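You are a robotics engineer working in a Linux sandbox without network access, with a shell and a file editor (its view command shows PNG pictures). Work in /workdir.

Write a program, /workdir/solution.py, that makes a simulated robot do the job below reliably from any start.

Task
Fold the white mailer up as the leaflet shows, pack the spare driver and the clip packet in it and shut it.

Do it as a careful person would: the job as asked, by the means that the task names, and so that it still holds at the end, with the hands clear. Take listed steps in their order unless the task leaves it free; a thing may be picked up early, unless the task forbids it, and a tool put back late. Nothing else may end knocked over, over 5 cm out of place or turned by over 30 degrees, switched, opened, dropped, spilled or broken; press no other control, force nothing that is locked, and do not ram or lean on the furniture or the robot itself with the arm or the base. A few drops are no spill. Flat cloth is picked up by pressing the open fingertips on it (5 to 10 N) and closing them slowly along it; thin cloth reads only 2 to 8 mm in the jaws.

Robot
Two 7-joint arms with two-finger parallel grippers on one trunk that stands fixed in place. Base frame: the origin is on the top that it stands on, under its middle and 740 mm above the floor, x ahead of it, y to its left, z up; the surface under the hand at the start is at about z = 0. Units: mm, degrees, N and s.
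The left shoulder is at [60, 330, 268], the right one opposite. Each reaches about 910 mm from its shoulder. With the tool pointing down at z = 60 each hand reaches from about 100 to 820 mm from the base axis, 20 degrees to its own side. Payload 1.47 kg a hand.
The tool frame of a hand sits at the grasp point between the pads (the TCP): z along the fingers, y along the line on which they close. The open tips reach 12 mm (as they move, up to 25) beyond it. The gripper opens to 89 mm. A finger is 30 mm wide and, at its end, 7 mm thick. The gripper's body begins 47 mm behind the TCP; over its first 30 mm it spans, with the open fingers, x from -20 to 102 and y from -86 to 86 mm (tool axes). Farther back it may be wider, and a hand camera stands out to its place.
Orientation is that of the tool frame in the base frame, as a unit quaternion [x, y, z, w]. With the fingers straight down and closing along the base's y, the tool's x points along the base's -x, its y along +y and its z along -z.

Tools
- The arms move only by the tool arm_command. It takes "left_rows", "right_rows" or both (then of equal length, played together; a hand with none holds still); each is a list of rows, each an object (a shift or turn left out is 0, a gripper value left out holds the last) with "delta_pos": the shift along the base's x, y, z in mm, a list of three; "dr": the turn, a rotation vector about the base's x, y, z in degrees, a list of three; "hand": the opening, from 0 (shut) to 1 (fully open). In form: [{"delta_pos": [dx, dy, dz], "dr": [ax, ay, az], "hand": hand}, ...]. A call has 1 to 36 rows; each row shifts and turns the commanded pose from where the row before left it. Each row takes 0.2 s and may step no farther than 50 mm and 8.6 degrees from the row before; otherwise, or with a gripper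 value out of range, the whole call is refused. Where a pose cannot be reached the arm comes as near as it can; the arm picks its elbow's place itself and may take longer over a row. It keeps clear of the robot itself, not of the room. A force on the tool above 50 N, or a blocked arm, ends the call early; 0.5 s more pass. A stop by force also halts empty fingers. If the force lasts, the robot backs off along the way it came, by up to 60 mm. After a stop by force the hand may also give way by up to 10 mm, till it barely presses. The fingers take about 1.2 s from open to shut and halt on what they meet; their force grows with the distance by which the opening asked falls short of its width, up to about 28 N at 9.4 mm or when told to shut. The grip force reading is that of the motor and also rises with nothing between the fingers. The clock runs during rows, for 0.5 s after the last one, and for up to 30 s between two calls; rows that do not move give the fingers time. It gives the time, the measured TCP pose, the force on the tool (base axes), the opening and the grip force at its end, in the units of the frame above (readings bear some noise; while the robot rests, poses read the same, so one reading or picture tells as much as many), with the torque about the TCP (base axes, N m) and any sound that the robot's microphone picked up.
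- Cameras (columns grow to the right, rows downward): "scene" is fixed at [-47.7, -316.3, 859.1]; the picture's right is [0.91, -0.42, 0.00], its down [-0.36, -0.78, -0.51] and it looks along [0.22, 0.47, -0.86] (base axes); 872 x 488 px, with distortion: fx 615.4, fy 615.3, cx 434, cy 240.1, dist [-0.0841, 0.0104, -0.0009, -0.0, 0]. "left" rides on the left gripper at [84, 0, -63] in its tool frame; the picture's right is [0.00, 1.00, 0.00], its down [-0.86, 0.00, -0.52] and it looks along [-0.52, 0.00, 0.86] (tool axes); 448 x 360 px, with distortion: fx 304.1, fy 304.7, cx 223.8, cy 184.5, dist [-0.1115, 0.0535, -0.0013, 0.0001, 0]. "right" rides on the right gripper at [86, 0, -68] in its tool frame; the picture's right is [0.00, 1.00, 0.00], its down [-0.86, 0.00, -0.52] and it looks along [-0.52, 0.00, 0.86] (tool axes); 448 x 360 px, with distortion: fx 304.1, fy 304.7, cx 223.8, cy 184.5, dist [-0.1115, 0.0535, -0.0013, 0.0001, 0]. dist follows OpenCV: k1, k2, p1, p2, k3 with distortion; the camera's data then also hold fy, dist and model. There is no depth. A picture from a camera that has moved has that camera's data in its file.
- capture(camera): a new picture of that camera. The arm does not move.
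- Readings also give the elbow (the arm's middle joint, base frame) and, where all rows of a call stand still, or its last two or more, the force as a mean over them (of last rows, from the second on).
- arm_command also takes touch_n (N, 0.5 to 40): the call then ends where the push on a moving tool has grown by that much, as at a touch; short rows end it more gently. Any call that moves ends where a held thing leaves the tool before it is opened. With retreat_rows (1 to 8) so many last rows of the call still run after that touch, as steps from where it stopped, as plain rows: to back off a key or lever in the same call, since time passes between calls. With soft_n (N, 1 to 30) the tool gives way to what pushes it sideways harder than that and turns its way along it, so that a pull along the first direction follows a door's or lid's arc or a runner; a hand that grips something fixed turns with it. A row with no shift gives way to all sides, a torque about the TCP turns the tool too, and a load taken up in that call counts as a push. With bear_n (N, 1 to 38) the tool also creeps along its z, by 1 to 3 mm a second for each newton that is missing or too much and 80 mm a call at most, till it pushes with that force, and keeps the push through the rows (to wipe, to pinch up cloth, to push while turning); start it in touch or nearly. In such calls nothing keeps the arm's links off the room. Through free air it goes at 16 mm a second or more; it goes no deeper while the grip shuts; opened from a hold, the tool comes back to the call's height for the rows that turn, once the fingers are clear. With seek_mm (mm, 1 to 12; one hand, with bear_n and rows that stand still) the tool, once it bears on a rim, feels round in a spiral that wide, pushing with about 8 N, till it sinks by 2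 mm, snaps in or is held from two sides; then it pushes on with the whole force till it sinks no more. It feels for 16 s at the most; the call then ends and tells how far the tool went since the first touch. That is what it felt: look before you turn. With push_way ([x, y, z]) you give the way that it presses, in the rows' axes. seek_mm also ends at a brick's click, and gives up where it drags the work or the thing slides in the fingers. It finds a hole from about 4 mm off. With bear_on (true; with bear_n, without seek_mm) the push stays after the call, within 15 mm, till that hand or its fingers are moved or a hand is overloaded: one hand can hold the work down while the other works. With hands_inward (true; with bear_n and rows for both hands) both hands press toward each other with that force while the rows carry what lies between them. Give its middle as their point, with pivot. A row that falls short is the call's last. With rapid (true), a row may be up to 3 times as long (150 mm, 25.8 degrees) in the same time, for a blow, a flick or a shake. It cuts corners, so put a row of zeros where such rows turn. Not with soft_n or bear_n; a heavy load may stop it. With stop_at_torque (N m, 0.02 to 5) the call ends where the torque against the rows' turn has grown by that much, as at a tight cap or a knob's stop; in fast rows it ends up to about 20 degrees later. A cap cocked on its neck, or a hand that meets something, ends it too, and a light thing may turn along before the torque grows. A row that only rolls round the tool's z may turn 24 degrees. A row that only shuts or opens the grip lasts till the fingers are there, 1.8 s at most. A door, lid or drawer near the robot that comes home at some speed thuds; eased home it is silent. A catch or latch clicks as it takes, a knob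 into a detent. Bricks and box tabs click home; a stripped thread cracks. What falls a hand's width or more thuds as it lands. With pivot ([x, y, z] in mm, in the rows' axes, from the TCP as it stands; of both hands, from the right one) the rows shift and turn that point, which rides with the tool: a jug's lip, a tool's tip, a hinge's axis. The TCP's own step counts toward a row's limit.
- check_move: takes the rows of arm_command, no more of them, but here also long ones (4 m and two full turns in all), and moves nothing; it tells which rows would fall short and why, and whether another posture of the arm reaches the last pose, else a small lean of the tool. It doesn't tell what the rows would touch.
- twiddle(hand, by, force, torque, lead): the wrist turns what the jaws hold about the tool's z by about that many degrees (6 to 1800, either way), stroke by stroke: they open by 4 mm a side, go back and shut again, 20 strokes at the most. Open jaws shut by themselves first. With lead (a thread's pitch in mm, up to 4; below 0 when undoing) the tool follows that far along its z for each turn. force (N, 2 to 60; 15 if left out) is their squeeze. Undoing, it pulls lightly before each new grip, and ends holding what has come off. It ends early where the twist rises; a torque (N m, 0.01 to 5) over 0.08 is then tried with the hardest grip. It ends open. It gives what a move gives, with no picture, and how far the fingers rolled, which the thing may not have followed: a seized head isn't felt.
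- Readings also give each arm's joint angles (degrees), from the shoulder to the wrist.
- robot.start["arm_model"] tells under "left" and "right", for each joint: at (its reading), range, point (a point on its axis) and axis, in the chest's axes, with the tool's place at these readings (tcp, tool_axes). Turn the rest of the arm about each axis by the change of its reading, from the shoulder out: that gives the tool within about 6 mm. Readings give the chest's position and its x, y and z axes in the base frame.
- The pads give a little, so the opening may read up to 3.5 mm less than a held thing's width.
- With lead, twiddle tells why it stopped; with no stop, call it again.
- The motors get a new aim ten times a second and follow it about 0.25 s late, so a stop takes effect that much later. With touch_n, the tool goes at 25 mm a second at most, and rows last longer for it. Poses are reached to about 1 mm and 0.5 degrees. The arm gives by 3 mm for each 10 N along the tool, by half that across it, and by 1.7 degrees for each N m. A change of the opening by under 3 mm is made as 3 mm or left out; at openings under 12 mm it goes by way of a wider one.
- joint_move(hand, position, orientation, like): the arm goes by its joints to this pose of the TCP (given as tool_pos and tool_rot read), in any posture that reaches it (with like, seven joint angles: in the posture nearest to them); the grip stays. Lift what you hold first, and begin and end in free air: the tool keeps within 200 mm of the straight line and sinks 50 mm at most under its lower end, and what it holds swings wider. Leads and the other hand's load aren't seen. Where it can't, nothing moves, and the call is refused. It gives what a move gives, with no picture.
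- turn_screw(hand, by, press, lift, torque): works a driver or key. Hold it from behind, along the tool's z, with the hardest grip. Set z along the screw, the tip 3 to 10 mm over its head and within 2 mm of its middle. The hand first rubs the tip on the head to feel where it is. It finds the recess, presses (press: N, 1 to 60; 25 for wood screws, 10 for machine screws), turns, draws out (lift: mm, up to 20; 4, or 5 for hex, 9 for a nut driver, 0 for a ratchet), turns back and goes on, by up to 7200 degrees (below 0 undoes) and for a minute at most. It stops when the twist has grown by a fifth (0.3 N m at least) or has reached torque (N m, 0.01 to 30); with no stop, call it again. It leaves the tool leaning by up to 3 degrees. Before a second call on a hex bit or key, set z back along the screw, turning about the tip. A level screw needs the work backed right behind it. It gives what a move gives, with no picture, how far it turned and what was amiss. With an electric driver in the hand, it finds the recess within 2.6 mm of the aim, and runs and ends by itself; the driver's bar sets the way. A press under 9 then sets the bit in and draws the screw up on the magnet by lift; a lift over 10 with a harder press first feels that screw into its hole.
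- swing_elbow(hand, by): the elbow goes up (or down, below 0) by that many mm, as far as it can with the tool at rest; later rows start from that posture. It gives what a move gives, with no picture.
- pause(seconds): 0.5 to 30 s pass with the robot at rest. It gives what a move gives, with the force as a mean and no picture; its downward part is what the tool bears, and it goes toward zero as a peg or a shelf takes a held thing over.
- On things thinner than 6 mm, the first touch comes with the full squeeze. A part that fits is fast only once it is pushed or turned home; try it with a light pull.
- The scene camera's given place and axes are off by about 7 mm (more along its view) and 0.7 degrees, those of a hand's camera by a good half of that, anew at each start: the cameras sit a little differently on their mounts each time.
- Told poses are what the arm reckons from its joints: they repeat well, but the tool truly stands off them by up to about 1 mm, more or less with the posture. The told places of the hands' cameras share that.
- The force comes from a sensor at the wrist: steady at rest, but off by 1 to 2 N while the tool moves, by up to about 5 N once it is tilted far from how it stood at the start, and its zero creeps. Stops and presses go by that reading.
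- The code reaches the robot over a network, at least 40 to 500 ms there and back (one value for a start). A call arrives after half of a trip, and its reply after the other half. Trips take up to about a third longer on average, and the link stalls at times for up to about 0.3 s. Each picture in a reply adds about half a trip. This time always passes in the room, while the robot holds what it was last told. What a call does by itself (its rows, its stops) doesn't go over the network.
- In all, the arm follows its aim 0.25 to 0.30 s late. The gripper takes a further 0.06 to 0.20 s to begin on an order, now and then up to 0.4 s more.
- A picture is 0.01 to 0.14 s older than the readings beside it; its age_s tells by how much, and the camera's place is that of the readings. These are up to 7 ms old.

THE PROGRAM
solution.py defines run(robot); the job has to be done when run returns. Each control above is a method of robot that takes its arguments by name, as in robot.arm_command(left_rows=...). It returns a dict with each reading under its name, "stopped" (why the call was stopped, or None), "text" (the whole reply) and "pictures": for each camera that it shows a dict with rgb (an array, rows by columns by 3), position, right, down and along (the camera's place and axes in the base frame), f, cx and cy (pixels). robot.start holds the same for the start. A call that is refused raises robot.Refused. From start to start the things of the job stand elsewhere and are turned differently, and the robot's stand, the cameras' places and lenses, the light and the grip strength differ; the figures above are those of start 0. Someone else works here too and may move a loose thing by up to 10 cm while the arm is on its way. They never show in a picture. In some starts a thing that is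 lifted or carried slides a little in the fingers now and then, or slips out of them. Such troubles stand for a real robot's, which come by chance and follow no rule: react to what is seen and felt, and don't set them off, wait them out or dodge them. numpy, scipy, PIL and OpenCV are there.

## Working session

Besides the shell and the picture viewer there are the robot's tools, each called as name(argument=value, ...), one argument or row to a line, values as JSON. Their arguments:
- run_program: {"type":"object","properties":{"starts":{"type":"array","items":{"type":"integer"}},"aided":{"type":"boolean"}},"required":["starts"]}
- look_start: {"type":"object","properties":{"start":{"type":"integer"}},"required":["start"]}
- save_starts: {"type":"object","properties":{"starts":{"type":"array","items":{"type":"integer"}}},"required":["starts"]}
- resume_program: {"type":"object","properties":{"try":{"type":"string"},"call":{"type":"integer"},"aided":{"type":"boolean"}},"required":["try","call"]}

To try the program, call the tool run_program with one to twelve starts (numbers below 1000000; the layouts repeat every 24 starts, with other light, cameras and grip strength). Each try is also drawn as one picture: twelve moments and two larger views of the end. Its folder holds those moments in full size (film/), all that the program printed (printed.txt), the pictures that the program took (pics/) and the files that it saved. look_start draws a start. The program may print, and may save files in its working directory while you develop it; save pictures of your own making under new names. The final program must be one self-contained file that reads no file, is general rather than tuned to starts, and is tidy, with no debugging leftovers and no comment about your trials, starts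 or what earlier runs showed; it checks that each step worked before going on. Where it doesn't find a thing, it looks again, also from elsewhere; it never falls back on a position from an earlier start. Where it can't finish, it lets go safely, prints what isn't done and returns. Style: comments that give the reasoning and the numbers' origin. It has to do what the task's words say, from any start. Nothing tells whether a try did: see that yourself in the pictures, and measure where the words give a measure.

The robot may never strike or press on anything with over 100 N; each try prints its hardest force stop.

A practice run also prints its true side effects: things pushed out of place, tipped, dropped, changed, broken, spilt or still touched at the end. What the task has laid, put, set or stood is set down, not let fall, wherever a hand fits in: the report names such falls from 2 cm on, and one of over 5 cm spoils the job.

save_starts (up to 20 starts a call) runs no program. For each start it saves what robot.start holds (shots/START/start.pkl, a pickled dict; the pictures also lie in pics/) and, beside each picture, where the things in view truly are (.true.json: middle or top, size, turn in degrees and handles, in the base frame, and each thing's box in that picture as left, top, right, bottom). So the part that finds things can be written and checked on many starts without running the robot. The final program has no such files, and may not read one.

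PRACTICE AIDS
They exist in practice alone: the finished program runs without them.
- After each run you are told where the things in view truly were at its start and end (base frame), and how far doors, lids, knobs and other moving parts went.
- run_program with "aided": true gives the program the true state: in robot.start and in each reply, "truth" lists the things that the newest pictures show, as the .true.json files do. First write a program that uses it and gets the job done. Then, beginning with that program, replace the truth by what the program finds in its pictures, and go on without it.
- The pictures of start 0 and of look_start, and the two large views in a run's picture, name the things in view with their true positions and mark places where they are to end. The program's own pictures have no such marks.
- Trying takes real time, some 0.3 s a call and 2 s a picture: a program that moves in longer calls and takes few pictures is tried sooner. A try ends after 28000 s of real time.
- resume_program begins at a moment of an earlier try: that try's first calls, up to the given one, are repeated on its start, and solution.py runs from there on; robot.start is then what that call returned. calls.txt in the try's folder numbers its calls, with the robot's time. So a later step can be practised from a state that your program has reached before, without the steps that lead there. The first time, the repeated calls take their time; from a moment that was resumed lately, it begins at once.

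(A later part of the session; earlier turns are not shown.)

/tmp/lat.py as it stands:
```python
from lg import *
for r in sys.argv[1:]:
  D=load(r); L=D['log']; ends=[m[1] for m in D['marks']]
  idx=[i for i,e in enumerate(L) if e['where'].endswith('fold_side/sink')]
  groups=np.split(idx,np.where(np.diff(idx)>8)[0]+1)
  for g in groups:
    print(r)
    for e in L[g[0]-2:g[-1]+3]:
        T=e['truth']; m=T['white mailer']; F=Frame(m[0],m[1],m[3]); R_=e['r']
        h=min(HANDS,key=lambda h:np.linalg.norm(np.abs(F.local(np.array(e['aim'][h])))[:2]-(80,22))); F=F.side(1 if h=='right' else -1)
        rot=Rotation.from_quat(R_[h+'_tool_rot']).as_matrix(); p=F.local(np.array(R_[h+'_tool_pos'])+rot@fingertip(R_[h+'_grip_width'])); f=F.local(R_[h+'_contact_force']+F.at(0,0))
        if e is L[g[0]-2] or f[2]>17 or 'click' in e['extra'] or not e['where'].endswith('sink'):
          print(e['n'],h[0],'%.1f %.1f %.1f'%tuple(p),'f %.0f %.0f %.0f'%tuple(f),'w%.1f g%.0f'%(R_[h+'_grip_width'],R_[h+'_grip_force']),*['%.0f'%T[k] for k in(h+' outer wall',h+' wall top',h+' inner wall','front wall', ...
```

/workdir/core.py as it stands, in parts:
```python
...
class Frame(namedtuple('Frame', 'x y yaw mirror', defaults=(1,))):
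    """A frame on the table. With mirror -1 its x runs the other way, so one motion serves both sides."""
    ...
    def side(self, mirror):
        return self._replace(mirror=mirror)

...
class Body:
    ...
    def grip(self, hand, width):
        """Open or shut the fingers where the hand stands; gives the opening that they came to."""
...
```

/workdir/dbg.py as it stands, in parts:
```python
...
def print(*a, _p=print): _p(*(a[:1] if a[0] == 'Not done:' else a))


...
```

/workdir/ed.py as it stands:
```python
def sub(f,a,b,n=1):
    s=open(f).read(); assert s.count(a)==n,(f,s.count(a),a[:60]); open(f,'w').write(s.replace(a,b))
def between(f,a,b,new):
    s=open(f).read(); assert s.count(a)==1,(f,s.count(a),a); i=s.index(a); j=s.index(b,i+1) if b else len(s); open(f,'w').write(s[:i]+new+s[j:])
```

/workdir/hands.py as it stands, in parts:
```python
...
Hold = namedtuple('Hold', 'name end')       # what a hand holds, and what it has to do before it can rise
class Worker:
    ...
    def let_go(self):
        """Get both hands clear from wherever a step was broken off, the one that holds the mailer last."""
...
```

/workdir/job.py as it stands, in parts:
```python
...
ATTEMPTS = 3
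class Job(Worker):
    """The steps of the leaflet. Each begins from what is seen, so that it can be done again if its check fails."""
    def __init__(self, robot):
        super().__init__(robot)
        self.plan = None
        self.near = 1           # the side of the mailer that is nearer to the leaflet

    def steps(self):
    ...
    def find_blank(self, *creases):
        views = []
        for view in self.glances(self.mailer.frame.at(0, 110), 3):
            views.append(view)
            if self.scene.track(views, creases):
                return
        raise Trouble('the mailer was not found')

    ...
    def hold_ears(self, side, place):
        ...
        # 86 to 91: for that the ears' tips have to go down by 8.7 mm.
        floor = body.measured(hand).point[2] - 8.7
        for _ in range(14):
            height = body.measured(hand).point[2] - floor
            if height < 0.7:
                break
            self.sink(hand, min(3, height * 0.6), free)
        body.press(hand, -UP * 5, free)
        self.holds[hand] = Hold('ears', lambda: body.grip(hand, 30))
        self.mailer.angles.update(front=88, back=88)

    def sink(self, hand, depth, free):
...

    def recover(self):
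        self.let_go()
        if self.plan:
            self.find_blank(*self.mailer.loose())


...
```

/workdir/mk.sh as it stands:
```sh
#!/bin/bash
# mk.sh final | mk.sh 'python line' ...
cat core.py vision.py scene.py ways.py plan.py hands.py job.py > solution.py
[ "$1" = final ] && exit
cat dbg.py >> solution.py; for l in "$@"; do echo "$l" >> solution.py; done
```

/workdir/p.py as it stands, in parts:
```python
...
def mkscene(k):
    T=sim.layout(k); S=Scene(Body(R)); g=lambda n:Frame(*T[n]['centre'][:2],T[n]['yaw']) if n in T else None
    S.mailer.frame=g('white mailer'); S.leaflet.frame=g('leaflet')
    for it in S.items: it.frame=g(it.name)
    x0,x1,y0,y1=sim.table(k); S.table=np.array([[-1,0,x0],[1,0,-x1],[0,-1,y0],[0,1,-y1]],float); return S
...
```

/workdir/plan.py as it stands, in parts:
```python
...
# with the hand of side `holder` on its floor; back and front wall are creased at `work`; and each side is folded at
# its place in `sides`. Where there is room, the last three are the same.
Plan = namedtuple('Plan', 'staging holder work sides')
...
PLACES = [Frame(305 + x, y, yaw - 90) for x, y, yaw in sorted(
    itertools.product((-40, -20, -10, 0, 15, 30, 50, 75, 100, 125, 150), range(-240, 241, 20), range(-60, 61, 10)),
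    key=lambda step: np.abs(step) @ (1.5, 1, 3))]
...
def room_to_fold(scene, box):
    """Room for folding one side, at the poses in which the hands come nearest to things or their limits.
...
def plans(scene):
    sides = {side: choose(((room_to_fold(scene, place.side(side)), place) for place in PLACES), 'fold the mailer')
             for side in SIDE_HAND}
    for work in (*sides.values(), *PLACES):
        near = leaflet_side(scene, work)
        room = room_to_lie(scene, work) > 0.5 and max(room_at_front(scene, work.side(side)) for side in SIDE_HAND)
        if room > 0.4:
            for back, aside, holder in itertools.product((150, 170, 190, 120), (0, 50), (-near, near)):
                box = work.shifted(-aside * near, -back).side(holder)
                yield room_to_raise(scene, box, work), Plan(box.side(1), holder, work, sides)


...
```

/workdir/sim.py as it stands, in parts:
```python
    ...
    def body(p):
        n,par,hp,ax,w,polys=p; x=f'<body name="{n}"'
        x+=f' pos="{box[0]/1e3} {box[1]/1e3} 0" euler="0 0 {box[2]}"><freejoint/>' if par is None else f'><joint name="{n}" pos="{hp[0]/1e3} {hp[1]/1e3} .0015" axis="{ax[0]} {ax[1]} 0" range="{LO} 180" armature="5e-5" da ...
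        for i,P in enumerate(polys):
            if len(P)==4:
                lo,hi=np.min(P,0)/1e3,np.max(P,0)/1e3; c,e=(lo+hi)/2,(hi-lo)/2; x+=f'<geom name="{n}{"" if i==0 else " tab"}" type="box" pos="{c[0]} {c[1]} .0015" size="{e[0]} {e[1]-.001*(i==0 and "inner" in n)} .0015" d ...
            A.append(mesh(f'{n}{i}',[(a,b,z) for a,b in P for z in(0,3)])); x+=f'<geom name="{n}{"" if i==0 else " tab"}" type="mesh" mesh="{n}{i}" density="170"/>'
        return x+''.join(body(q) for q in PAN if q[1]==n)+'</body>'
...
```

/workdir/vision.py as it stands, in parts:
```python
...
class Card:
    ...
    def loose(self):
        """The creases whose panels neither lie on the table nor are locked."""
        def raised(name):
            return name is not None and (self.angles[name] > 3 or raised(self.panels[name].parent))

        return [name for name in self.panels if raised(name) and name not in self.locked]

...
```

```bash
cd /workdir && cat hands.py dbg.py
```

```text
# ------------------------------------------------------------------ handling

Hold = namedtuple('Hold', 'name end')       # what a hand holds, and what it has to do before it can rise


class Worker:
    """The skills that the steps share: getting about, looking, holding down, picking up."""

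    def __init__(self, robot):
        self.body = Body(robot)
        self.scene = Scene(self.body)
        self.mailer = self.scene.mailer
        self.holds = {}

    def box(self, side):
        return self.mailer.frame.side(side)

    # -------------------------------------------------------------- getting about

    def rise(self, hand, high=HIGH):
        if hand in self.holds:
            self.holds.pop(hand).end()
        if self.body.aim[hand].point[2] < high - 15:
            self.body.go(hand, self.body.aim[hand].at_height(high), speed=220)

    def posture(self, hand, ways):
        _, joints, swept = self.scene.posture(hand, ways, np.vstack([MAST, self.body.balls(OTHER[hand])]))
        if joints is None or self.scene.leaflet_gap(np.vstack(swept)) < -AMPLE:
            raise Barred(f'the {hand} arm has no room or reach')
        return joints

    def obstacles(self, hand):
        return np.vstack([MAST, self.body.balls(OTHER[hand]), *([self.scene.mailer_balls()] if self.mailer.frame else [])])

    def swing(self, hand, way, joints):
        """The robot refuses a way that it finds too tight; then another is tried."""
        body = self.body
        for attempt in range(5):
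            route = self.scene.swing_route(hand, body.joints(hand), joints, self.obstacles(hand), attempt)
            with contextlib.suppress(Barred):
                for via in route[:-1]:
                    body.swing(hand, body.arm[hand].way(via, 0), via)
                return body.swing(hand, way, joints)
        raise Barred(f'the robot finds no way for its {hand} arm')

    @contextlib.contextmanager
    def trying(self, hand, way):
        """If a hand doesn't get to a waypoint that was chosen among others, rule that out for the next attempt."""
        try:
            yield
        except (Barred, Stopped):
            self.scene.failed[hand].append(way)
            raise

    def hover(self, hand, way, *later):
        """Go high above a waypoint, in a posture that also serves for the later ones."""
        self.rise(hand)
        if self.body.aim[hand].width > way.width + 1:
            self.body.grip(hand, way.width)
        ways = [*approach(way), *later]
        self.swing(hand, ways[0], self.posture(hand, ways))
        if self.body.aim[hand].width < way.width - 1:
            self.body.grip(hand, way.width)

    def travel(self, hand, way, *later):
        self.hover(hand, way, *later)
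        self.body.go(hand, way, speed=200)

    def sighted(self, hand, *ways):
        """Go above waypoints at the mailer and look; gives them for where the mailer is now."""
        for _ in range(3):
            self.hover(hand, *ways)
            before, point = self.mailer.frame, ways[0].point
            self.look(hand)
            ways = [carried(way, before, self.mailer.frame) for way in ways]
            if np.linalg.norm(ways[0].point - point) < AMPLE:
                return ways
        raise Trouble('the mailer does not keep its place')

    def park(self, hand):
        if np.linalg.norm(self.body.aim[hand].point - parked(hand).point) > 1:
            self.hover(hand, parked(hand))

    def let_go(self):
        """Get both hands clear from wherever a step was broken off, the one that holds the mailer last."""
        for hand in sorted(HANDS, key=lambda h: h in self.holds):
            with contextlib.suppress(Trouble):
                aim = self.body.aim[hand]
                if hand not in self.holds and aim.point[2] < HIGH - 15:
                    self.body.grip(hand, min(OPEN, self.body.width(hand) + 16))
                    self.body.go(hand, self.body.aim[hand].shifted(-aim.rot[:, 2] * 45), speed=50)
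            with contextlib.suppress(Trouble):
                self.rise(hand)
        for hand in HANDS * 2:      # one may have to make way before the other can go
            with contextlib.suppress(Trouble):
                self.park(hand)

    # -------------------------------------------------------------- looking

    def glances(self, target, count):
        """Yields views of a point on the table from up to `count` sides."""
        for hand, way in itertools.islice(viewpoints(self.scene, target), count):
            self.park(OTHER[hand])
            self.hover(hand, way)
            yield self.scene.view(hand)

    def find(self, item):
        """Look for an item where it was last seen, then all over the table."""
        targets = [vec(x, s * y, 0) for x, y in ((280, 170), (30, 190), (300, 460), (60, 560), (480, 200))
                   for s in (1, -1)]
        if item.frame:
            last = item.frame.at(0, 0)
            targets = sorted([last, *targets], key=lambda target: np.linalg.norm(target - last))
        for count, target in itertools.product((1, 3), targets):
            if self.scene.table_margin(target) > -60:
                if any(self.scene.spot(item, [view]) for view in self.glances(target, count)):
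                    return
        raise Trouble(f'the {item.name} was not found')

    def look(self, hand, *creases):
        """Measure the mailer's place and some of its creases from where a hand is."""
        view = self.scene.view(hand)
        if not self.scene.track([view], creases):
            raise Trouble('the mailer is not as expected')
        return view

    def inspect(self, side, camera, *creases):
        """The same from above, with the camera beside the mailer (0) or before it (-90)."""
        hand, box = SIDE_HAND[side], self.box(side)
        self.hover(hand, box.way(*((95, 0) if camera == 0 else (60, -15)), HIGH, camera, width=OPEN))
        return self.look(hand, *creases)

    # -------------------------------------------------------------- holding

    def holding(self, hand, name):
        return hand in self.holds and self.holds[hand].name == name

    def hold(self, hand, way, newtons, brace=0, name='down'):
        """From above, press fingertips on flat card; `brace` is a sideways force against the push that is to come."""
        body = self.body
        body.go(hand, over(way, CARD + 8), speed=200)
        free = body.force(hand)
        self.holds[hand] = Hold(name, lambda: None)
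        body.go(hand, body.aim[hand].shifted(-UP * 10), speed=20)
        if not body.push(hand, -UP, newtons * 0.8, 30, free):
            raise Trouble('the holding hand found no table')
        body.press(hand, brace - UP * newtons, free)

    def pin(self, side):
        """Spread fingertips curl up under more than about 30 N, so they press with less."""
        hand = SIDE_HAND[side]
        if not self.holding(hand, 'pin'):
            self.hold(hand, *self.sighted(hand, pin_way(self.box(side))), 24, name='pin')

    def take_wall(self, side, name, layers, camera, grip_ways):
        """Grip a wall of the box along its `grip_ways`, the last of which is the way out."""
        body, hand = self.body, SIDE_HAND[side]
        self.inspect(side, camera)
        above, *ways, _ = grip_ways(self.box(side))
        self.travel(hand, above, *ways)
        body.go(hand, *ways, touch_n=10)

        def end():
            first, *_, last = grip_ways(self.box(side))
            body.grip(hand, 30)
            body.go(hand, first, last, speed=100)

        self.holds[hand] = Hold(name, end)
        if abs(body.grip(hand, 0) / CARD - layers) > 0.5 * layers:
            raise Trouble(f'the {name} is not in the jaws')

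    def drag(self, hand, place):
        """Bring the box, which this hand alone holds, to a place."""
        self.body.go(hand, carried(self.body.aim[hand], self.mailer.frame, place), speed=60, spin=20)
        self.mailer.frame = place

    def hold_front(self, side, place):
        """Hold the box at a place by its front wall. The other hand keeps it down while that wall is set upright."""
        hand = SIDE_HAND[side]
        if not self.holding(hand, 'front wall'):
            if not self.holding(OTHER[hand], 'front wall'):
                self.park(hand)
                self.pin(-side)
            self.take_wall(side, 'front wall', 1, 0, front_grip_ways)
            self.mailer.angles['front'] = 90
        self.park(OTHER[hand])
        self.drag(hand, place)

    def clamp(self, side, place):
        """Hold the box at a place by a finished side wall, which is three layers thick."""
        hand = SIDE_HAND[side]
        if not self.holding(hand, 'side wall'):
            self.park(OTHER[hand])
            self.take_wall(side, 'side wall', 3, -90, clamp_ways)
            self.drag(hand, place)

    # -------------------------------------------------------------- flaps

    def catch_edge(self, hand, hinge, flap, free, bearing):
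        """Slide up to a flap and push on its edge. The rounded fingertip must bear on the table, or it rides up."""
        body, length, load = self.body, HANDLES[flap].length, HANDLES[flap].load
        inward = -heading(hinge.bearing(0))
        body.go(hand, edge_way(hinge, length + 8, 6), edge_way(hinge, length + 8, 0), speed=20)
        body.push(hand, -UP, bearing, 10, free)
        table = body.measured(hand).point[2]
        body.go(hand, body.aim[hand].shifted(inward * 8), speed=30)
        friction = 0.7 * (body.force(hand) - free)[2]
        return (body.push(hand, inward, 3 + max(1, friction), 10, free) and body.measured(hand).point[2] < table + 2.2
                and body.press(hand, inward * load - UP, free) @ inward > load * 0.6)

    def pry(self, hand, hinge, flap):
        """From above its edge, lift a flap by pushing on that edge and rising; gives the crease's frame as felt."""
        body, length = self.body, HANDLES[flap].length

        def back_of(way):
            return hinge.local(way.point) - vec(FINGER, 0, 0)

        body.go(hand, edge_way(hinge, length + 8, 10), speed=200)
        free = body.force(hand)
        if not any(self.catch_edge(hand, hinge, flap, free, bearing) for bearing in (4, 7)):
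            raise Trouble('the edge of the flap was not felt')
        crease = back_of(body.measured(hand))[0] - length
        radius = back_of(body.aim[hand])[0] - crease       # less than the flap's length: that keeps up the push
        body.go(hand, *[lifted(body.aim[hand], hinge, radius, angle) for angle in range(10, 61, 10)], speed=60)
        self.mailer.angles[flap] = 27
        hinge = hinge.shifted(crease, 0)
        body.go(hand, edge_way(hinge, length * 0.75, length * 0.8), edge_way(hinge, length + 8, length * 0.6),
                edge_way(hinge, length + 8, length + 5), speed=60)
        return hinge

    def take_flap(self, hand, hinge, flap, aside=0):
        """From above, pinch a flap upright, `aside` from where a flat one is picked up; gives the frame there."""
        body, length = self.body, HANDLES[flap].length
        slope, lift = self.mailer.stance(flap)
        if slope < FLAT:
            hinge = self.pry(hand, hinge, flap)
        hinge = hinge.shifted(0, aside)
        ways = [way.shifted(lift) for way in straddle_ways(hinge, length, slope)]
        body.go(hand, ways[0].at_height(body.aim[hand].point[2]), ways[0])
        body.go(hand, *ways[1:], speed=60)
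        self.mailer.angles[flap] = 45
        self.pinch(hand)
        return hinge

    def pinch(self, hand):
        self.body.grip(hand, 0)
        self.check_pinched(hand)

    def check_pinched(self, hand):
        if not CARD / 2 < self.body.width(hand) < 2.5 * CARD:
            raise Trouble('the flap is not in the jaws')

    # -------------------------------------------------------------- items

    def pick(self, item, hand, way):
        """Take an item, after a last look from just above it; 7 mm of squeeze make about 20 N."""
        body, wide = self.body, way.opened(min(OPEN, way.width + 30))
        self.travel(hand, wide.shifted(UP * 45), wide)
        if not item.lies_in(self.scene.view(hand)):
            raise Trouble(f'the {item.name} has been moved')
        body.go(hand, wide.shifted(UP * 22))
        body.go(hand, wide, touch_n=8)
        body.grip(hand, way.width - 7)
        self.check_held(item, hand, way)

    def check_held(self, item, hand, way):
        if abs(self.body.width(hand) - way.width) > 4.5:
            raise Trouble(f'the {item.name} is not in the jaws')

    def carry(self, item, hand, *ways):
        """Bring the item in the hand over the first waypoint, at the least height at which the way is free."""
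        body = self.body
        for high in (100, 160, HIGH):
            path = [*approach(ways[0], high), *ways[1:]]
            begin = body.arm[hand].solve(body.aim[hand].at_height(high), body.joints(hand))
            end = self.posture(hand, path)
            if begin is not None and self.scene.swings_clear(hand, begin, end, self.obstacles(hand), AMPLE):
                break
        self.rise(hand, high)
        self.check_held(item, hand, ways[0])
        self.swing(hand, path[0], end)
        self.check_held(item, hand, ways[0])

    def set_down(self, item, hand, above, way, clear):
        """Lower the item in the hand until it stands, which should be at `way`, and open the jaws by `clear`."""
        body = self.body
        above, low = [pose.opened(body.aim[hand].width) for pose in (above, way)]
        body.go(hand, above)
        body.go(hand, low.shifted(UP * 14), speed=50)
        body.touches(hand, [low.shifted(-UP * 3)], 4)
        self.check_held(item, hand, way)
        body.grip(hand, min(OPEN, way.width + clear))

    @contextlib.contextmanager
    def in_hand(self, item, hand, grip):
        """Take an item; if what follows fails while it is still held, put it back."""
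        item.doubted = True
        self.park(OTHER[hand])
        with self.trying(hand, grip):
            self.pick(item, hand, grip)
        try:
            yield
        except Trouble:
            if self.body.width(hand) > grip.width - 4.5:
                self.put_down(item, hand, grip)
            raise

    def put_down(self, item, hand, way):
        self.carry(item, hand, way.shifted(UP * 40), way)
        self.set_down(item, hand, way.shifted(UP * 40), way, 30)


# ---- development helpers
import pickle as _pickle, sys as _sys, time as _time, traceback as _tb
_T0 = _time.time()
TRUTH, SHOWN, LOG, LOOKS = {}, {}, [], []
np.set_printoptions(precision=1, suppress=True, linewidth=200)
NAMES = {'front': 'front wall', 'back': 'back wall', 'lid': 'lid', 'tuck': 'tuck flap'}
for _s, _h in SIDE_HAND.items():
    NAMES.update({(a, _s): f'{_h} {b}' for a, b in (('front ear',) * 2, ('back ear',) * 2, ('wing', 'lid wing'), ('outer', 'outer wall'), ('rim', 'wall top'), ('inner', 'inner wall'))})
_ab = lambda n: ''.join(x[0] for x in n.split())


def true_frame(name='white mailer'):
    t = TRUTH[name]
    return Frame(t['centre'][0], t['centre'][1], t['yaw'])


def snapshot():
    return {n: t['now'] if 'now' in t else (*t['centre'], t['yaw'], t.get('tilt', 0)) for n, t in TRUTH.items() if n != 'inside'}


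class Spy:
    def __init__(s, robot):
        s.robot = robot; s.start = robot.start; s.Refused = robot.Refused; s.sim = type(robot).__name__ == 'Sim'; s.calls = 0; s.note(robot.start)
    def note(s, r):
        s.fresh = set()
        for t in r.get('truth', []):
            n = t['name'].replace('white mailer ', ''); TRUTH[n] = t; s.fresh.add(n)
        return r
    def __getattr__(s, name):
        def call(**kw):
            try: r = s.note(getattr(s.robot, name)(**kw)); s.calls += 1
            except s.Refused as x:
                LOG[-1].setdefault('refused', []).append((name, kw, str(x))); print('refused after', s.calls, str(x)[:60]); raise
            extra = ' '.join(l[:200] for l in r.get('text', '').split('\n') if l and not l.startswith(('stops so far', 'time', 'left_', 'right_', 'chest', 'left joints', 'right joints'))) if name != 'capture' else ''
            where = [f for f in _tb.extract_stack() if f.name not in ('call', 'play', 'move', 'go', 'run', '<module>', '<lambda>', 'wrapped', '_run_code', '_run_module_as_main', '<genexpr>', '_track')]
            LOG.append(dict(n=s.calls, name=name, where='/'.join(f.name for f in where), extra=extra, truth=snapshot(), fresh=s.fresh, aim={h: tuple(JOB.body.aim[h].point) for h in HANDS},
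                            r={k: v for k, v in r.items() if k.startswith(('time', 'left_', 'right_'))}))
            return r
        return call


def state():
    if 'white mailer' not in TRUTH: return f"#{JOB.body.robot.calls} {JOB.body.reading['time']:.0f}s"
    m = TRUTH['white mailer']
    return ' '.join([f"#{JOB.body.robot.calls} {JOB.body.reading['time']:.0f}s ({m['centre'][0]:.0f} {m['centre'][1]:.0f} {m['yaw']:.0f}{' t%d' % m['tilt'] if m['tilt'] else ''})",
                     *[f"{_ab(n)}={t['now']:.0f}" for n, t in sorted(TRUTH.items()) if abs(t.get('now', 0) - SHOWN.get(n, 0)) > 2.5 and not SHOWN.update({n: t['now']})]])


def save():
    _pickle.dump(dict(log=LOG, looks=LOOKS, marks=MARKS), open(LOGFILE, 'wb'))


MARKS = []
LOGFILE = 'log.pkl'
_view, _plain_track, _steps, _init, _run = Scene.view, Scene.track, Job.steps, Job.__init__, run


def _logged_view(self, hand):
    v = _view(self, hand); v.index = len(LOOKS)
    LOOKS.append(dict(n=self.body.robot.calls, hand=hand, pic={**v.picture, 'rgb': cv2.imencode('.png', np.asarray(v.picture['rgb'], np.uint8))[1]}, balls=v.robot_balls, error=v.camera.error.copy(), tint=v.camera.table_tint,
                      truth=snapshot(), fresh=self.body.robot.fresh, where=LOG[-1]['where'], frame=self.mailer.frame and tuple(self.mailer.frame), angles=dict(self.mailer.angles)))
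    return v


def _track(self, views, creases):
    ok = _plain_track(self, views, creases); m = self.mailer
    LOOKS[views[-1].index].update(creases=creases, ok=ok, share=self.share, locked=set(m.locked), got=(tuple(m.frame), dict(m.angles)), views=[v.index for v in views])
    if TRUE_TRACK and m.angles['back'] > 10:
        m.frame = true_frame(); m.angles.update({c: TRUTH[NAMES[c]]['now'] for c in creases if NAMES[c] in self.body.robot.fresh}); return True
    return ok


def memory(job):
    s = job.scene
    return dict(cams={h: (c.error.tolist(), float(c.table_tint)) for h, c in s.cameras.items()}, frame=tuple(map(float, s.mailer.frame)), angles={k: float(v) for k, v in s.mailer.angles.items()},
                leaflet=s.leaflet.frame and tuple(map(float, s.leaflet.frame)), table=s.table.tolist(), items=[(i.frame and tuple(map(float, i.frame)), i.size.tolist()) for i in s.items],
                plan=(tuple(map(float, job.plan.work)), tuple(map(float, job.plan.staging)), job.plan.holder, {k: tuple(map(float, v)) for k, v in job.plan.sides.items()}), near=job.near, locked=set(s.mailer.locked), holds={h: v.name for h, v in job.holds.items()})


def recall(job, m):
    s = job.scene
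    for h, (e, t) in m['cams'].items(): s.cameras[h].error = np.r_[e, 0, 0][:8]; s.cameras[h].table_tint = t
    s.mailer.frame = Frame(*m['frame'][:3]); s.mailer.angles = m['angles']; s.leaflet.frame = m['leaflet'] and Frame(*m['leaflet'][:3]); s.table = np.array(m['table'])
    for i, (f, z) in zip(s.items, m['items']): i.frame = f and Frame(*f[:3]); i.size = np.array(z)
    p = m['plan']; job.plan = Plan(Frame(*p[1][:3]), p[2], Frame(*p[0][:3]), {k: Frame(*(p[3][k] if p[3:] else p[0])[:3]) for k in (1, -1)}); job.near = m['near']; s.mailer.locked = m.get('locked', set()); job.let_go()


def _logged_steps(self):
    def wrap_step(index, name, step):
        def wrapped():
            try: step(); MARKS.append((index + 1, self.body.robot.calls, memory(self)))
            finally:
                if VERBOSE or self.body.robot.sim or not MARKS or MARKS[-1][0] != index + 1: print(index, state(), *([f'plan {np.array(self.plan.work[:3])} {np.array(self.plan.staging[:3])} {self.plan.holder} {self.near}'] if index == 0 and self.plan else [])); save()
                if self.body.robot.sim: print('      ', self.body.robot.robot.report()); self.body.robot.robot.draw(name)
        return name, wrapped
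    return [wrap_step(i, *s) for i, s in enumerate(_steps(self))][FIRST:LAST]


def _spied_init(self, robot):
    global JOB
    JOB = self; _init(self, Spy(robot))
    if MEMORY: recall(self, MEMORY)


def print(*a, _p=print): _p(*(a[:1] if a[0] == 'Not done:' else a))


def run(robot):
    try: _run(robot)
    finally:
        JOB.body.robot.capture(camera='scene'); print('end', state(), round(_time.time() - _T0)); save()


Scene.view, Scene.track, Job.steps, Job.__init__ = _logged_view, _track, _logged_steps, _spied_init
TRUE_TRACK, FIRST, LAST, MEMORY, VERBOSE = False, 0, None, None, False
```

```bash
cd /workdir && cat pl.py | head -60; cat ed.py; cat all.sh; cat lat.py | head -40
```

```text
exec(open('p.py').read())
for k in map(int,sys.argv[1:]):
    S=mkscene(k); SC.clear(); t=time.time(); o=[]
    try:
        P=plan_places(S); PL=[P.work,*P.sides.values()]; o+=[*map(fr,PL),fr(P.staging),P.holder,[round(float(room_to_shut(S,P.sides[s].side(s))),1) for s in (1,-1)]]; route=plan_route(S,P.staging); both=route+[Frame(*(np.array(P.staging[:3])*.5+np.array(P.work[:3])*.5))]
        for it in S.items:
            if is_aside(S,it,it.frame.at(0,0),PL,both) and any(r>.4 for r,_ in packing_grips(S,it,it.frame,PL)): o.append('stay'); continue
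            h,w,F=choose(moves_aside(S,it,PL,both),it.name); it.frame=F; o+=[h[0]+'%.0f/%.0f'%(np.degrees(np.arccos(-w.rot[2,2])),w.width)]
        for i in range(3):
            f,h,hg,hw,rt=choose(grips_on_blank(S,plan_route(S,P.staging)),'blank'); L=S.mailer.frame.local; o+=['|',f[0][0]+h[0]]; S.mailer.frame=rt[-1]
            if f=='tuck': break
            S.mailer.angles[f]=50
    except Trouble as e: o.append(e)
    print(k,*o,SC,round(time.time()-t))
def sub(f,a,b,n=1):
    s=open(f).read(); assert s.count(a)==n,(f,s.count(a),a[:60]); open(f,'w').write(s.replace(a,b))
def between(f,a,b,new):
    s=open(f).read(); assert s.count(a)==1,(f,s.count(a),a); i=s.index(a); j=s.index(b,i+1) if b else len(s); open(f,'w').write(s[:i]+new+s[j:])
#!/bin/bash
# all.sh "layouts" args...
export OMP_NUM_THREADS=1 OPENBLAS_NUM_THREADS=1; L=$1; shift
echo $L | tr ' ' '\n' | xargs -P2 -I{} sh -c "python3 t.py {} $* > /tmp/o{} 2>&1"
from lg import *
f=lambda v:' '.join('%.0f'%x for x in v).replace('-0','0')
for r in sys.argv[1:]:
    L=load(r)['log']
    for i,e in enumerate(L):
        if e['where'].endswith('latch/grip') and 'latch' not in L[i-1]['where']:
            j=i
            while 'latch' in L[j]['where']: j+=1
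            e=L[i-1]; T=e['truth']; m=T['white mailer']; F=Frame(m[0],m[1],m[3])
            P={h:F.local(np.array(e['r'][h+'_tool_pos'])+Rotation.from_quat(e['r'][h+'_tool_rot']).as_matrix()@fingertip(max(0,e['r'][h+'_grip_width']))) for h in HANDS}
            h=max(HANDS,key=lambda h:P[h][1]); c=[k for k in range(i,j) if 'click' in L[k]['extra']]
            print(r,i,h[0],'fw %.1f bw %.1f'%(T['front wall'],T['back wall']),'t',m[4],'hand',f(P[h]),'hold',f(P[OTHER[h]]),f(F.local(e['r'][OTHER[h]+'_contact_force']+F.at(0,0))),'|',*['%.0f/%.0f'%(L[k]['truth'][h+' wall top'],L[k]['truth'][h+' inner wall']) for k in (i-1,i,i+2,j-1)],'click %d/%d f%.0f %s'%(c[0]-i,j-i,L[c[0]-1]['r'][h+'_contact_force'][2],L[c[0]]['where'][-4:]) if c else 'NONE')
```

```bash
cd /workdir && export OMP_NUM_THREADS=1 OPENBLAS_NUM_THREADS=1 && cat p.py | head -40; cat > /tmp/a.py <<'E'
exec(open('p.py').read())
for k in (0,2,6):
    S=mkscene(k)
    print(k,[[round(float(room_to_fold(S,Frame(305,y,-90).side(s))),2) for y in (-20,0,20)] for s in (1,-1)])
E
python3 /tmp/a.py
```

```text
import pickle,sys,time,sim
for f in 'core vision scene ways plan'.split(): exec(compile(open(f+'.py').read(),f+'.py','exec'))
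np.set_printoptions(precision=1,suppress=True,linewidth=200)
class R: start=pickle.load(open('shots/0/start.pkl','rb'))
def mkscene(k):
    T=sim.layout(k); S=Scene(Body(R)); g=lambda n:Frame(*T[n]['centre'][:2],T[n]['yaw']) if n in T else None
    S.mailer.frame=g('white mailer'); S.leaflet.frame=g('leaflet')
    for it in S.items: it.frame=g(it.name)
    x0,x1,y0,y1=sim.table(k); S.table=np.array([[-1,0,x0],[1,0,-x1],[0,-1,y0],[0,1,-y1]],float); return S
_choose=choose
def choose(o,w,a=.7):
    global LAST; L=[]; c=_choose((L.append(x[0]) or x for x in o),w,a); LAST=max(L); SC.append(round(float(LAST),2)); return c
SC=[]
fr=lambda F:'(%.0f,%.0f,%.0f)'%F[:3]
def detail(S,hand,ways,tag,*obs):
    arm=S.body.arm[hand]; e,path=max(arm.postures(ways),key=lambda x:x[0],default=(0,None))
    if not path: print(tag,hand,'no path'); return
    B=[arm.balls(q,w.width) for q,w in zip(path,ways)]
    print(tag,hand[0],'ease',[int(100*arm.ease(q)) for q in path],'col %.0f mast %.0f leaf %.0f'%(min(gap(b[SHOULDER],b[FOREARM]) for b in B),min(gap(b[6:],MAST) for b in B),min(S.leaflet_gap(b) for b in B)),[round(min(gap(b[6:],o) for b in B)) for o in obs],path[int(np.argmin([arm.ease(q) for q in path]))].round())
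    return np.vstack(B)
def fold(S,work,sides=(1,-1)):
  for side in sides:
    box = work.side(side)
    ears = ear_ways(box, 79 if side == leaflet_side(S, work) else 60)
    pry = edge_way(hinge_frame(box, ('inner', 1), camera=-90), 73, 0)
    for tag,ways in zip('ear side wing front'.split(),([*ears[0][::2], *ears[1][3::2]], [pry, *roll_ways(box)[4::3]], wing_ways(box)[::3],[edge_way(hinge_frame(box.side(-side), 'front', -32, -90), 71, 0)])):
        detail(S,SIDE_HAND[side],[ways[0].at_height(HIGH), *ways],tag)
def rais(S,box):
    hinge = hinge_frame(box, 'tuck', 30)
    ways = straddle_ways(hinge, TUCK,40)
    ways = [ways[0].at_height(HIGH), *ways[1::2], *[lifted(ways[-1], hinge, WALL + LID, a) for a in (45, 88)]]
    sw=detail(S,SIDE_HAND[-box.mirror],ways,'raise'); detail(S,SIDE_HAND[box.mirror],[floor_way(box)],'floor',sw)
plan_places=lambda S:choose(plans(S),'plan')
0 [[0.59, 0.62, 0.98], [0.0, 0.0, 0.0]]
2 [[0.59, 0.62, 0.98], [0.98, 0.62, 0.59]]
6 [[0.59, 0.62, 0.98], [0.98, 0.62, 0.59]]
```

```bash
cd /workdir && export OMP_NUM_THREADS=1 OPENBLAS_NUM_THREADS=1 && mkdir -p old/v3 && cp core.py vision.py scene.py ways.py plan.py hands.py job.py dbg.py old/v3/ && cat > /tmp/e.py <<'E'
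from ed import *
sub('job.py',"""        self.near = 1           # the side of the mailer that is nearer to the leaflet
""","""        self.near = 1           # the side of the mailer that is nearer to the leaflet
""")
between('job.py',"    def recover(self):",None,'''    def attempt(self, name, step):
        """Try a step a few times. Before it is repeated, see where the mailer and the creases that it bent are."""
        before = dict(self.mailer.angles)
        for count in range(ATTEMPTS):
            try:
                if count:
                    self.let_go()
                if count and self.plan:
                    self.find_blank(*[c for c in self.mailer.loose() if abs(self.mailer.angles[c] - before[c]) > 5])
                step()
                return True
            except Trouble as trouble:
                print(f'Could not {name}: {trouble}.')
        return False


def run(robot):
    job = Job(robot)
    undone = [name for name, _ in itertools.dropwhile(lambda step: job.attempt(*step), job.steps())]
    job.let_go()
    print('Not done: ' + ', '.join(undone) + '.' if undone else 'The mailer is packed and shut.')
''')
sub('job.py',"""        self.holds[hand] = Hold('ears', lambda: body.grip(hand, 30))
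        self.mailer.angles.update(front=88, back=88)
""","""        self.holds[hand] = Hold('ears', lambda: self.release_ears(hand))
        self.mailer.angles.update(front=88, back=88)

    def release_ears(self, hand):
        self.body.grip(hand, 30)
        self.mailer.angles.update({wall: 79 for wall in ('front', 'back') if wall not in self.mailer.locked})
""")
sub('dbg.py',"def print(*a, _p=print): _p(*(a[:1] if a[0] == 'Not done:' else a))","def print(*a, _p=print): _p(*([a[0][:40]] if str(a[0]).startswith('Not done:') else a))")
E
PYTHONPATH=$PYTHONPATH:. python3 /tmp/e.py; (python3 pl.py 0 1 2 3 4 5 6 7 8 9 10 11 > /tmp/p1 2>&1 &  python3 pl.py 12 13 14 15 16 18 19 20 21 22 23 > /tmp/p2 2>&1; wait); cat /tmp/p1 /tmp/p2 | cut -c1-200
```

```text
0 (305,20,-90) (305,20,-90) (295,-40,-90) (155,-30,-90) -1 [0.9, 0.8] l28/74 r14/42 | tl [0.98, 1.0, 0.82, 0.98, 0.72, 0.85] 11
1 (305,20,-90) (305,20,-90) (305,-20,-90) (155,20,-90) 1 [0.9, 0.9] l14/36 stay | tl [0.98, 0.98, 0.79, 1.0, 0.74] 11
2 (305,20,-90) (305,20,-90) (305,-20,-90) (155,20,-90) 1 [0.9, 0.9] stay r28/62 | tl [0.98, 0.98, 0.79, 0.71, 0.95] 8
3 (305,20,-90) (305,20,-90) (305,-20,-90) (155,20,-90) 1 [0.9, 0.9] l14/74 r28/62 | tl [0.93, 0.98, 0.79, 0.76, 1.0, 0.53] 17
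4 (305,20,-90) (305,20,-90) (305,-20,-90) (155,20,-90) 1 [0.9, 0.9] stay r28/42 | tr [0.98, 0.98, 0.79, 1.0, 0.74] 4
5 (305,20,-90) (305,20,-90) (305,-20,-90) (155,20,-90) 1 [0.9, 0.9] stay r28/42 | tl [0.98, 0.98, 0.79, 0.87, 0.74] 3
6 (305,20,-90) (305,20,-90) (305,-20,-90) (155,20,-90) 1 [0.9, 0.9] stay r14/42 | tl [0.98, 0.98, 0.79, 1.0, 0.81] 7
7 (305,20,-90) (305,20,-90) (305,-20,-90) (155,20,-90) 1 [0.9, 0.9] l14/74 stay | il | tr [0.98, 0.98, 0.79, 0.73, 0.72, 0.93] 5
8 (305,20,-90) (305,20,-90) (305,-20,-90) (155,20,-90) 1 [0.9, 0.9] l14/36 stay | tl [0.98, 0.98, 0.73, 1.0, 0.74] 3
9 (305,20,-90) (305,20,-90) (295,-40,-90) (135,-30,-90) -1 [0.9, 0.8] l28/36 r14/42 | tr [0.98, 0.77, 0.82, 1.0, 0.7, 0.97] 8
10 (305,20,-90) (305,20,-90) (305,-20,-90) (155,20,-90) 1 [0.9, 0.9] l28/36 r14/42 | tr [0.98, 0.98, 0.79, 0.72, 0.7, 0.55] 12
11 (305,20,-90) (305,20,-90) (305,-20,-90) (155,20,-90) 1 [0.9, 0.9] l28/36 r28/42 | tr [0.98, 0.98, 0.79, 0.58, 0.9, 0.71] 7
12 (305,20,-90) (305,20,-90) (305,-20,-90) (155,20,-90) 1 [0.9, 0.9] stay r28/42 | tr [0.98, 0.98, 0.79, 0.76, 0.71] 14
13 (305,20,-90) (305,20,-90) (305,-20,-90) (155,20,-90) 1 [0.9, 0.9] l28/74 stay | tr [0.98, 0.98, 0.79, 1.0, 0.87] 11
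14 (285,-40,-90) (305,0,-80) (455,-180,-60) (135,-40,-90) -1 [0.9, 0.5] l28/74 r40/42 | tr [0.83, 0.8, 0.77, 0.95, 1.0, 0.89] 86
15 (305,20,-90) (305,20,-90) (305,-20,-90) (155,-30,-90) -1 [0.9, 0.9] stay r14/42 | tl [0.98, 0.98, 0.82, 0.86, 0.97] 5
16 (305,20,-90) (305,20,-90) (305,-20,-90) (155,20,-90) 1 [0.9, 0.9] l28/36 stay | tl [0.98, 0.98, 0.79, 1.0, 0.77] 3
18 (265,-60,-90) (265,0,-80) (320,-120,-40) (145,-110,-90) -1 [0.9, 0.4] l28/36 r14/42 | tr [0.72, 0.65, 0.73, 1.0, 1.0, 0.71] 57
19 (305,20,-90) (305,20,-90) (305,-20,-90) (155,20,-90) 1 [0.9, 0.9] stay r14/42 | tl [0.98, 0.98, 0.79, 1.0, 0.92] 4
20 (305,20,-90) (305,20,-90) (305,-20,-90) (155,70,-90) 1 [0.9, 0.9] l14/36 stay | il | tr [0.98, 0.98, 0.79, 1.0, 0.53, 0.8] 4
21 (305,20,-90) (305,20,-90) (305,-20,-90) (155,20,-90) 1 [0.9, 0.9] stay r28/42 | ir | tl [0.98, 0.98, 0.79, 1.0, 0.76, 1.0] 5
22 (305,20,-90) (305,20,-90) (305,-20,-90) (155,-30,-90) -1 [0.9, 0.9] stay r14/42 | tr [0.98, 0.98, 0.82, 1.0, 0.73] 9
23 (305,20,-90) (305,20,-90) (305,-20,-90) (155,20,-90) 1 [0.9, 0.9] l14/36 stay | tr [0.98, 0.98, 0.79, 0.74, 0.75] 2
```

```bash
cd /workdir && export OMP_NUM_THREADS=1 OPENBLAS_NUM_THREADS=1 && cat > /tmp/e.py <<'E'
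from ed import *
sub('plan.py',"for work in (*sides.values(), *PLACES):","for work in PLACES:")
sub('plan.py',"""# its place in `sides`. Where there is room, the last three are the same.""","""# its place in `sides`, where the hand that folds it keeps clear of its own shoulder and of the leaflet.""")
E
PYTHONPATH=$PYTHONPATH:. python3 /tmp/e.py; time ./all.sh "4 10" TRUE_TRACK=True ATTEMPTS=1; cat /tmp/o4 /tmp/o10 | grep -v '^      ' | cut -c1-170 | head -50
```

```text
0 #24 15s (140 155 -116) plan [305   0 -90] [155.   0. -90.] 1 -1
1 #91 88s (148 0 -90) tf=54
2 #126 139s (288 -0 -90) bw=63 tf=48
3 #162 192s (288 -0 -90) bw=73 fw=83 lfe=-3 rfe=-3 tf=3
4 #189 240s (305 -20 -90) bw=62 fw=90 lbe=86 lfe=91 llw=-3
5 #217 290s (305 20 -90) rbe=86 rfe=91 rlw=-3
6 #290 374s (307 -20 -90) bw=90 lbe=90 liw=90 low=90 lwt=90
7 #344 441s (305 20 -90) rbe=90 riw=90 row=90 rwt=90
8 #362 458s (305 20 -90)
9 #382 478s (305 20 -90)
10 #405 505s (305 -20 -90) llw=97 l=-3
11 #431 536s (305 20 -90) rlw=97
12 #435 541s (305 20 -90)
Could not fold the tuck flap: the flap is not in the jaws.
Not done: fold the tuck flap, shut the l
end #446 554s (305 20 -90) 95
0 #24 15s (74 161 -146) plan [305   0 -90] [155.   0. -90.] 1 -1
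1 #95 93s (148 -1 -90) tf=54
2 #130 144s (289 -0 -90) bw=63 tf=49
3 #166 197s (289 -0 -90) bw=73 fw=83 lfe=-3 rfe=-3 tf=3
4 #193 245s (305 -20 -90) bw=62 fw=90 lbe=86 lfe=91 llw=-3
5 #221 296s (305 20 -90) rbe=86 rfe=91 rlw=-3
6 #294 380s (307 -20 -90) bw=90 lbe=90 liw=90 low=90 lwt=90
7 #348 446s (305 20 -90) rbe=90 riw=90 row=90 rwt=90
8 #366 464s (305 20 -90)
9 #386 485s (305 20 -90)
10 #409 512s (305 -20 -90) llw=97 l=-3
11 #435 543s (305 20 -90) rlw=97
12 #439 548s (305 20 -90)
Could not fold the tuck flap: the flap is not in the jaws.
Not done: fold the tuck flap, shut the l
end #450 560s (305 20 -90) 104
real	1m44.407s
user	3m15.951s
sys	0m2.674s
```

```bash
cd /workdir && ./mk.sh ATTEMPTS=3 && python3 -c "import ast;ast.parse(open('solution.py').read())"
```

```text
(no output)
```

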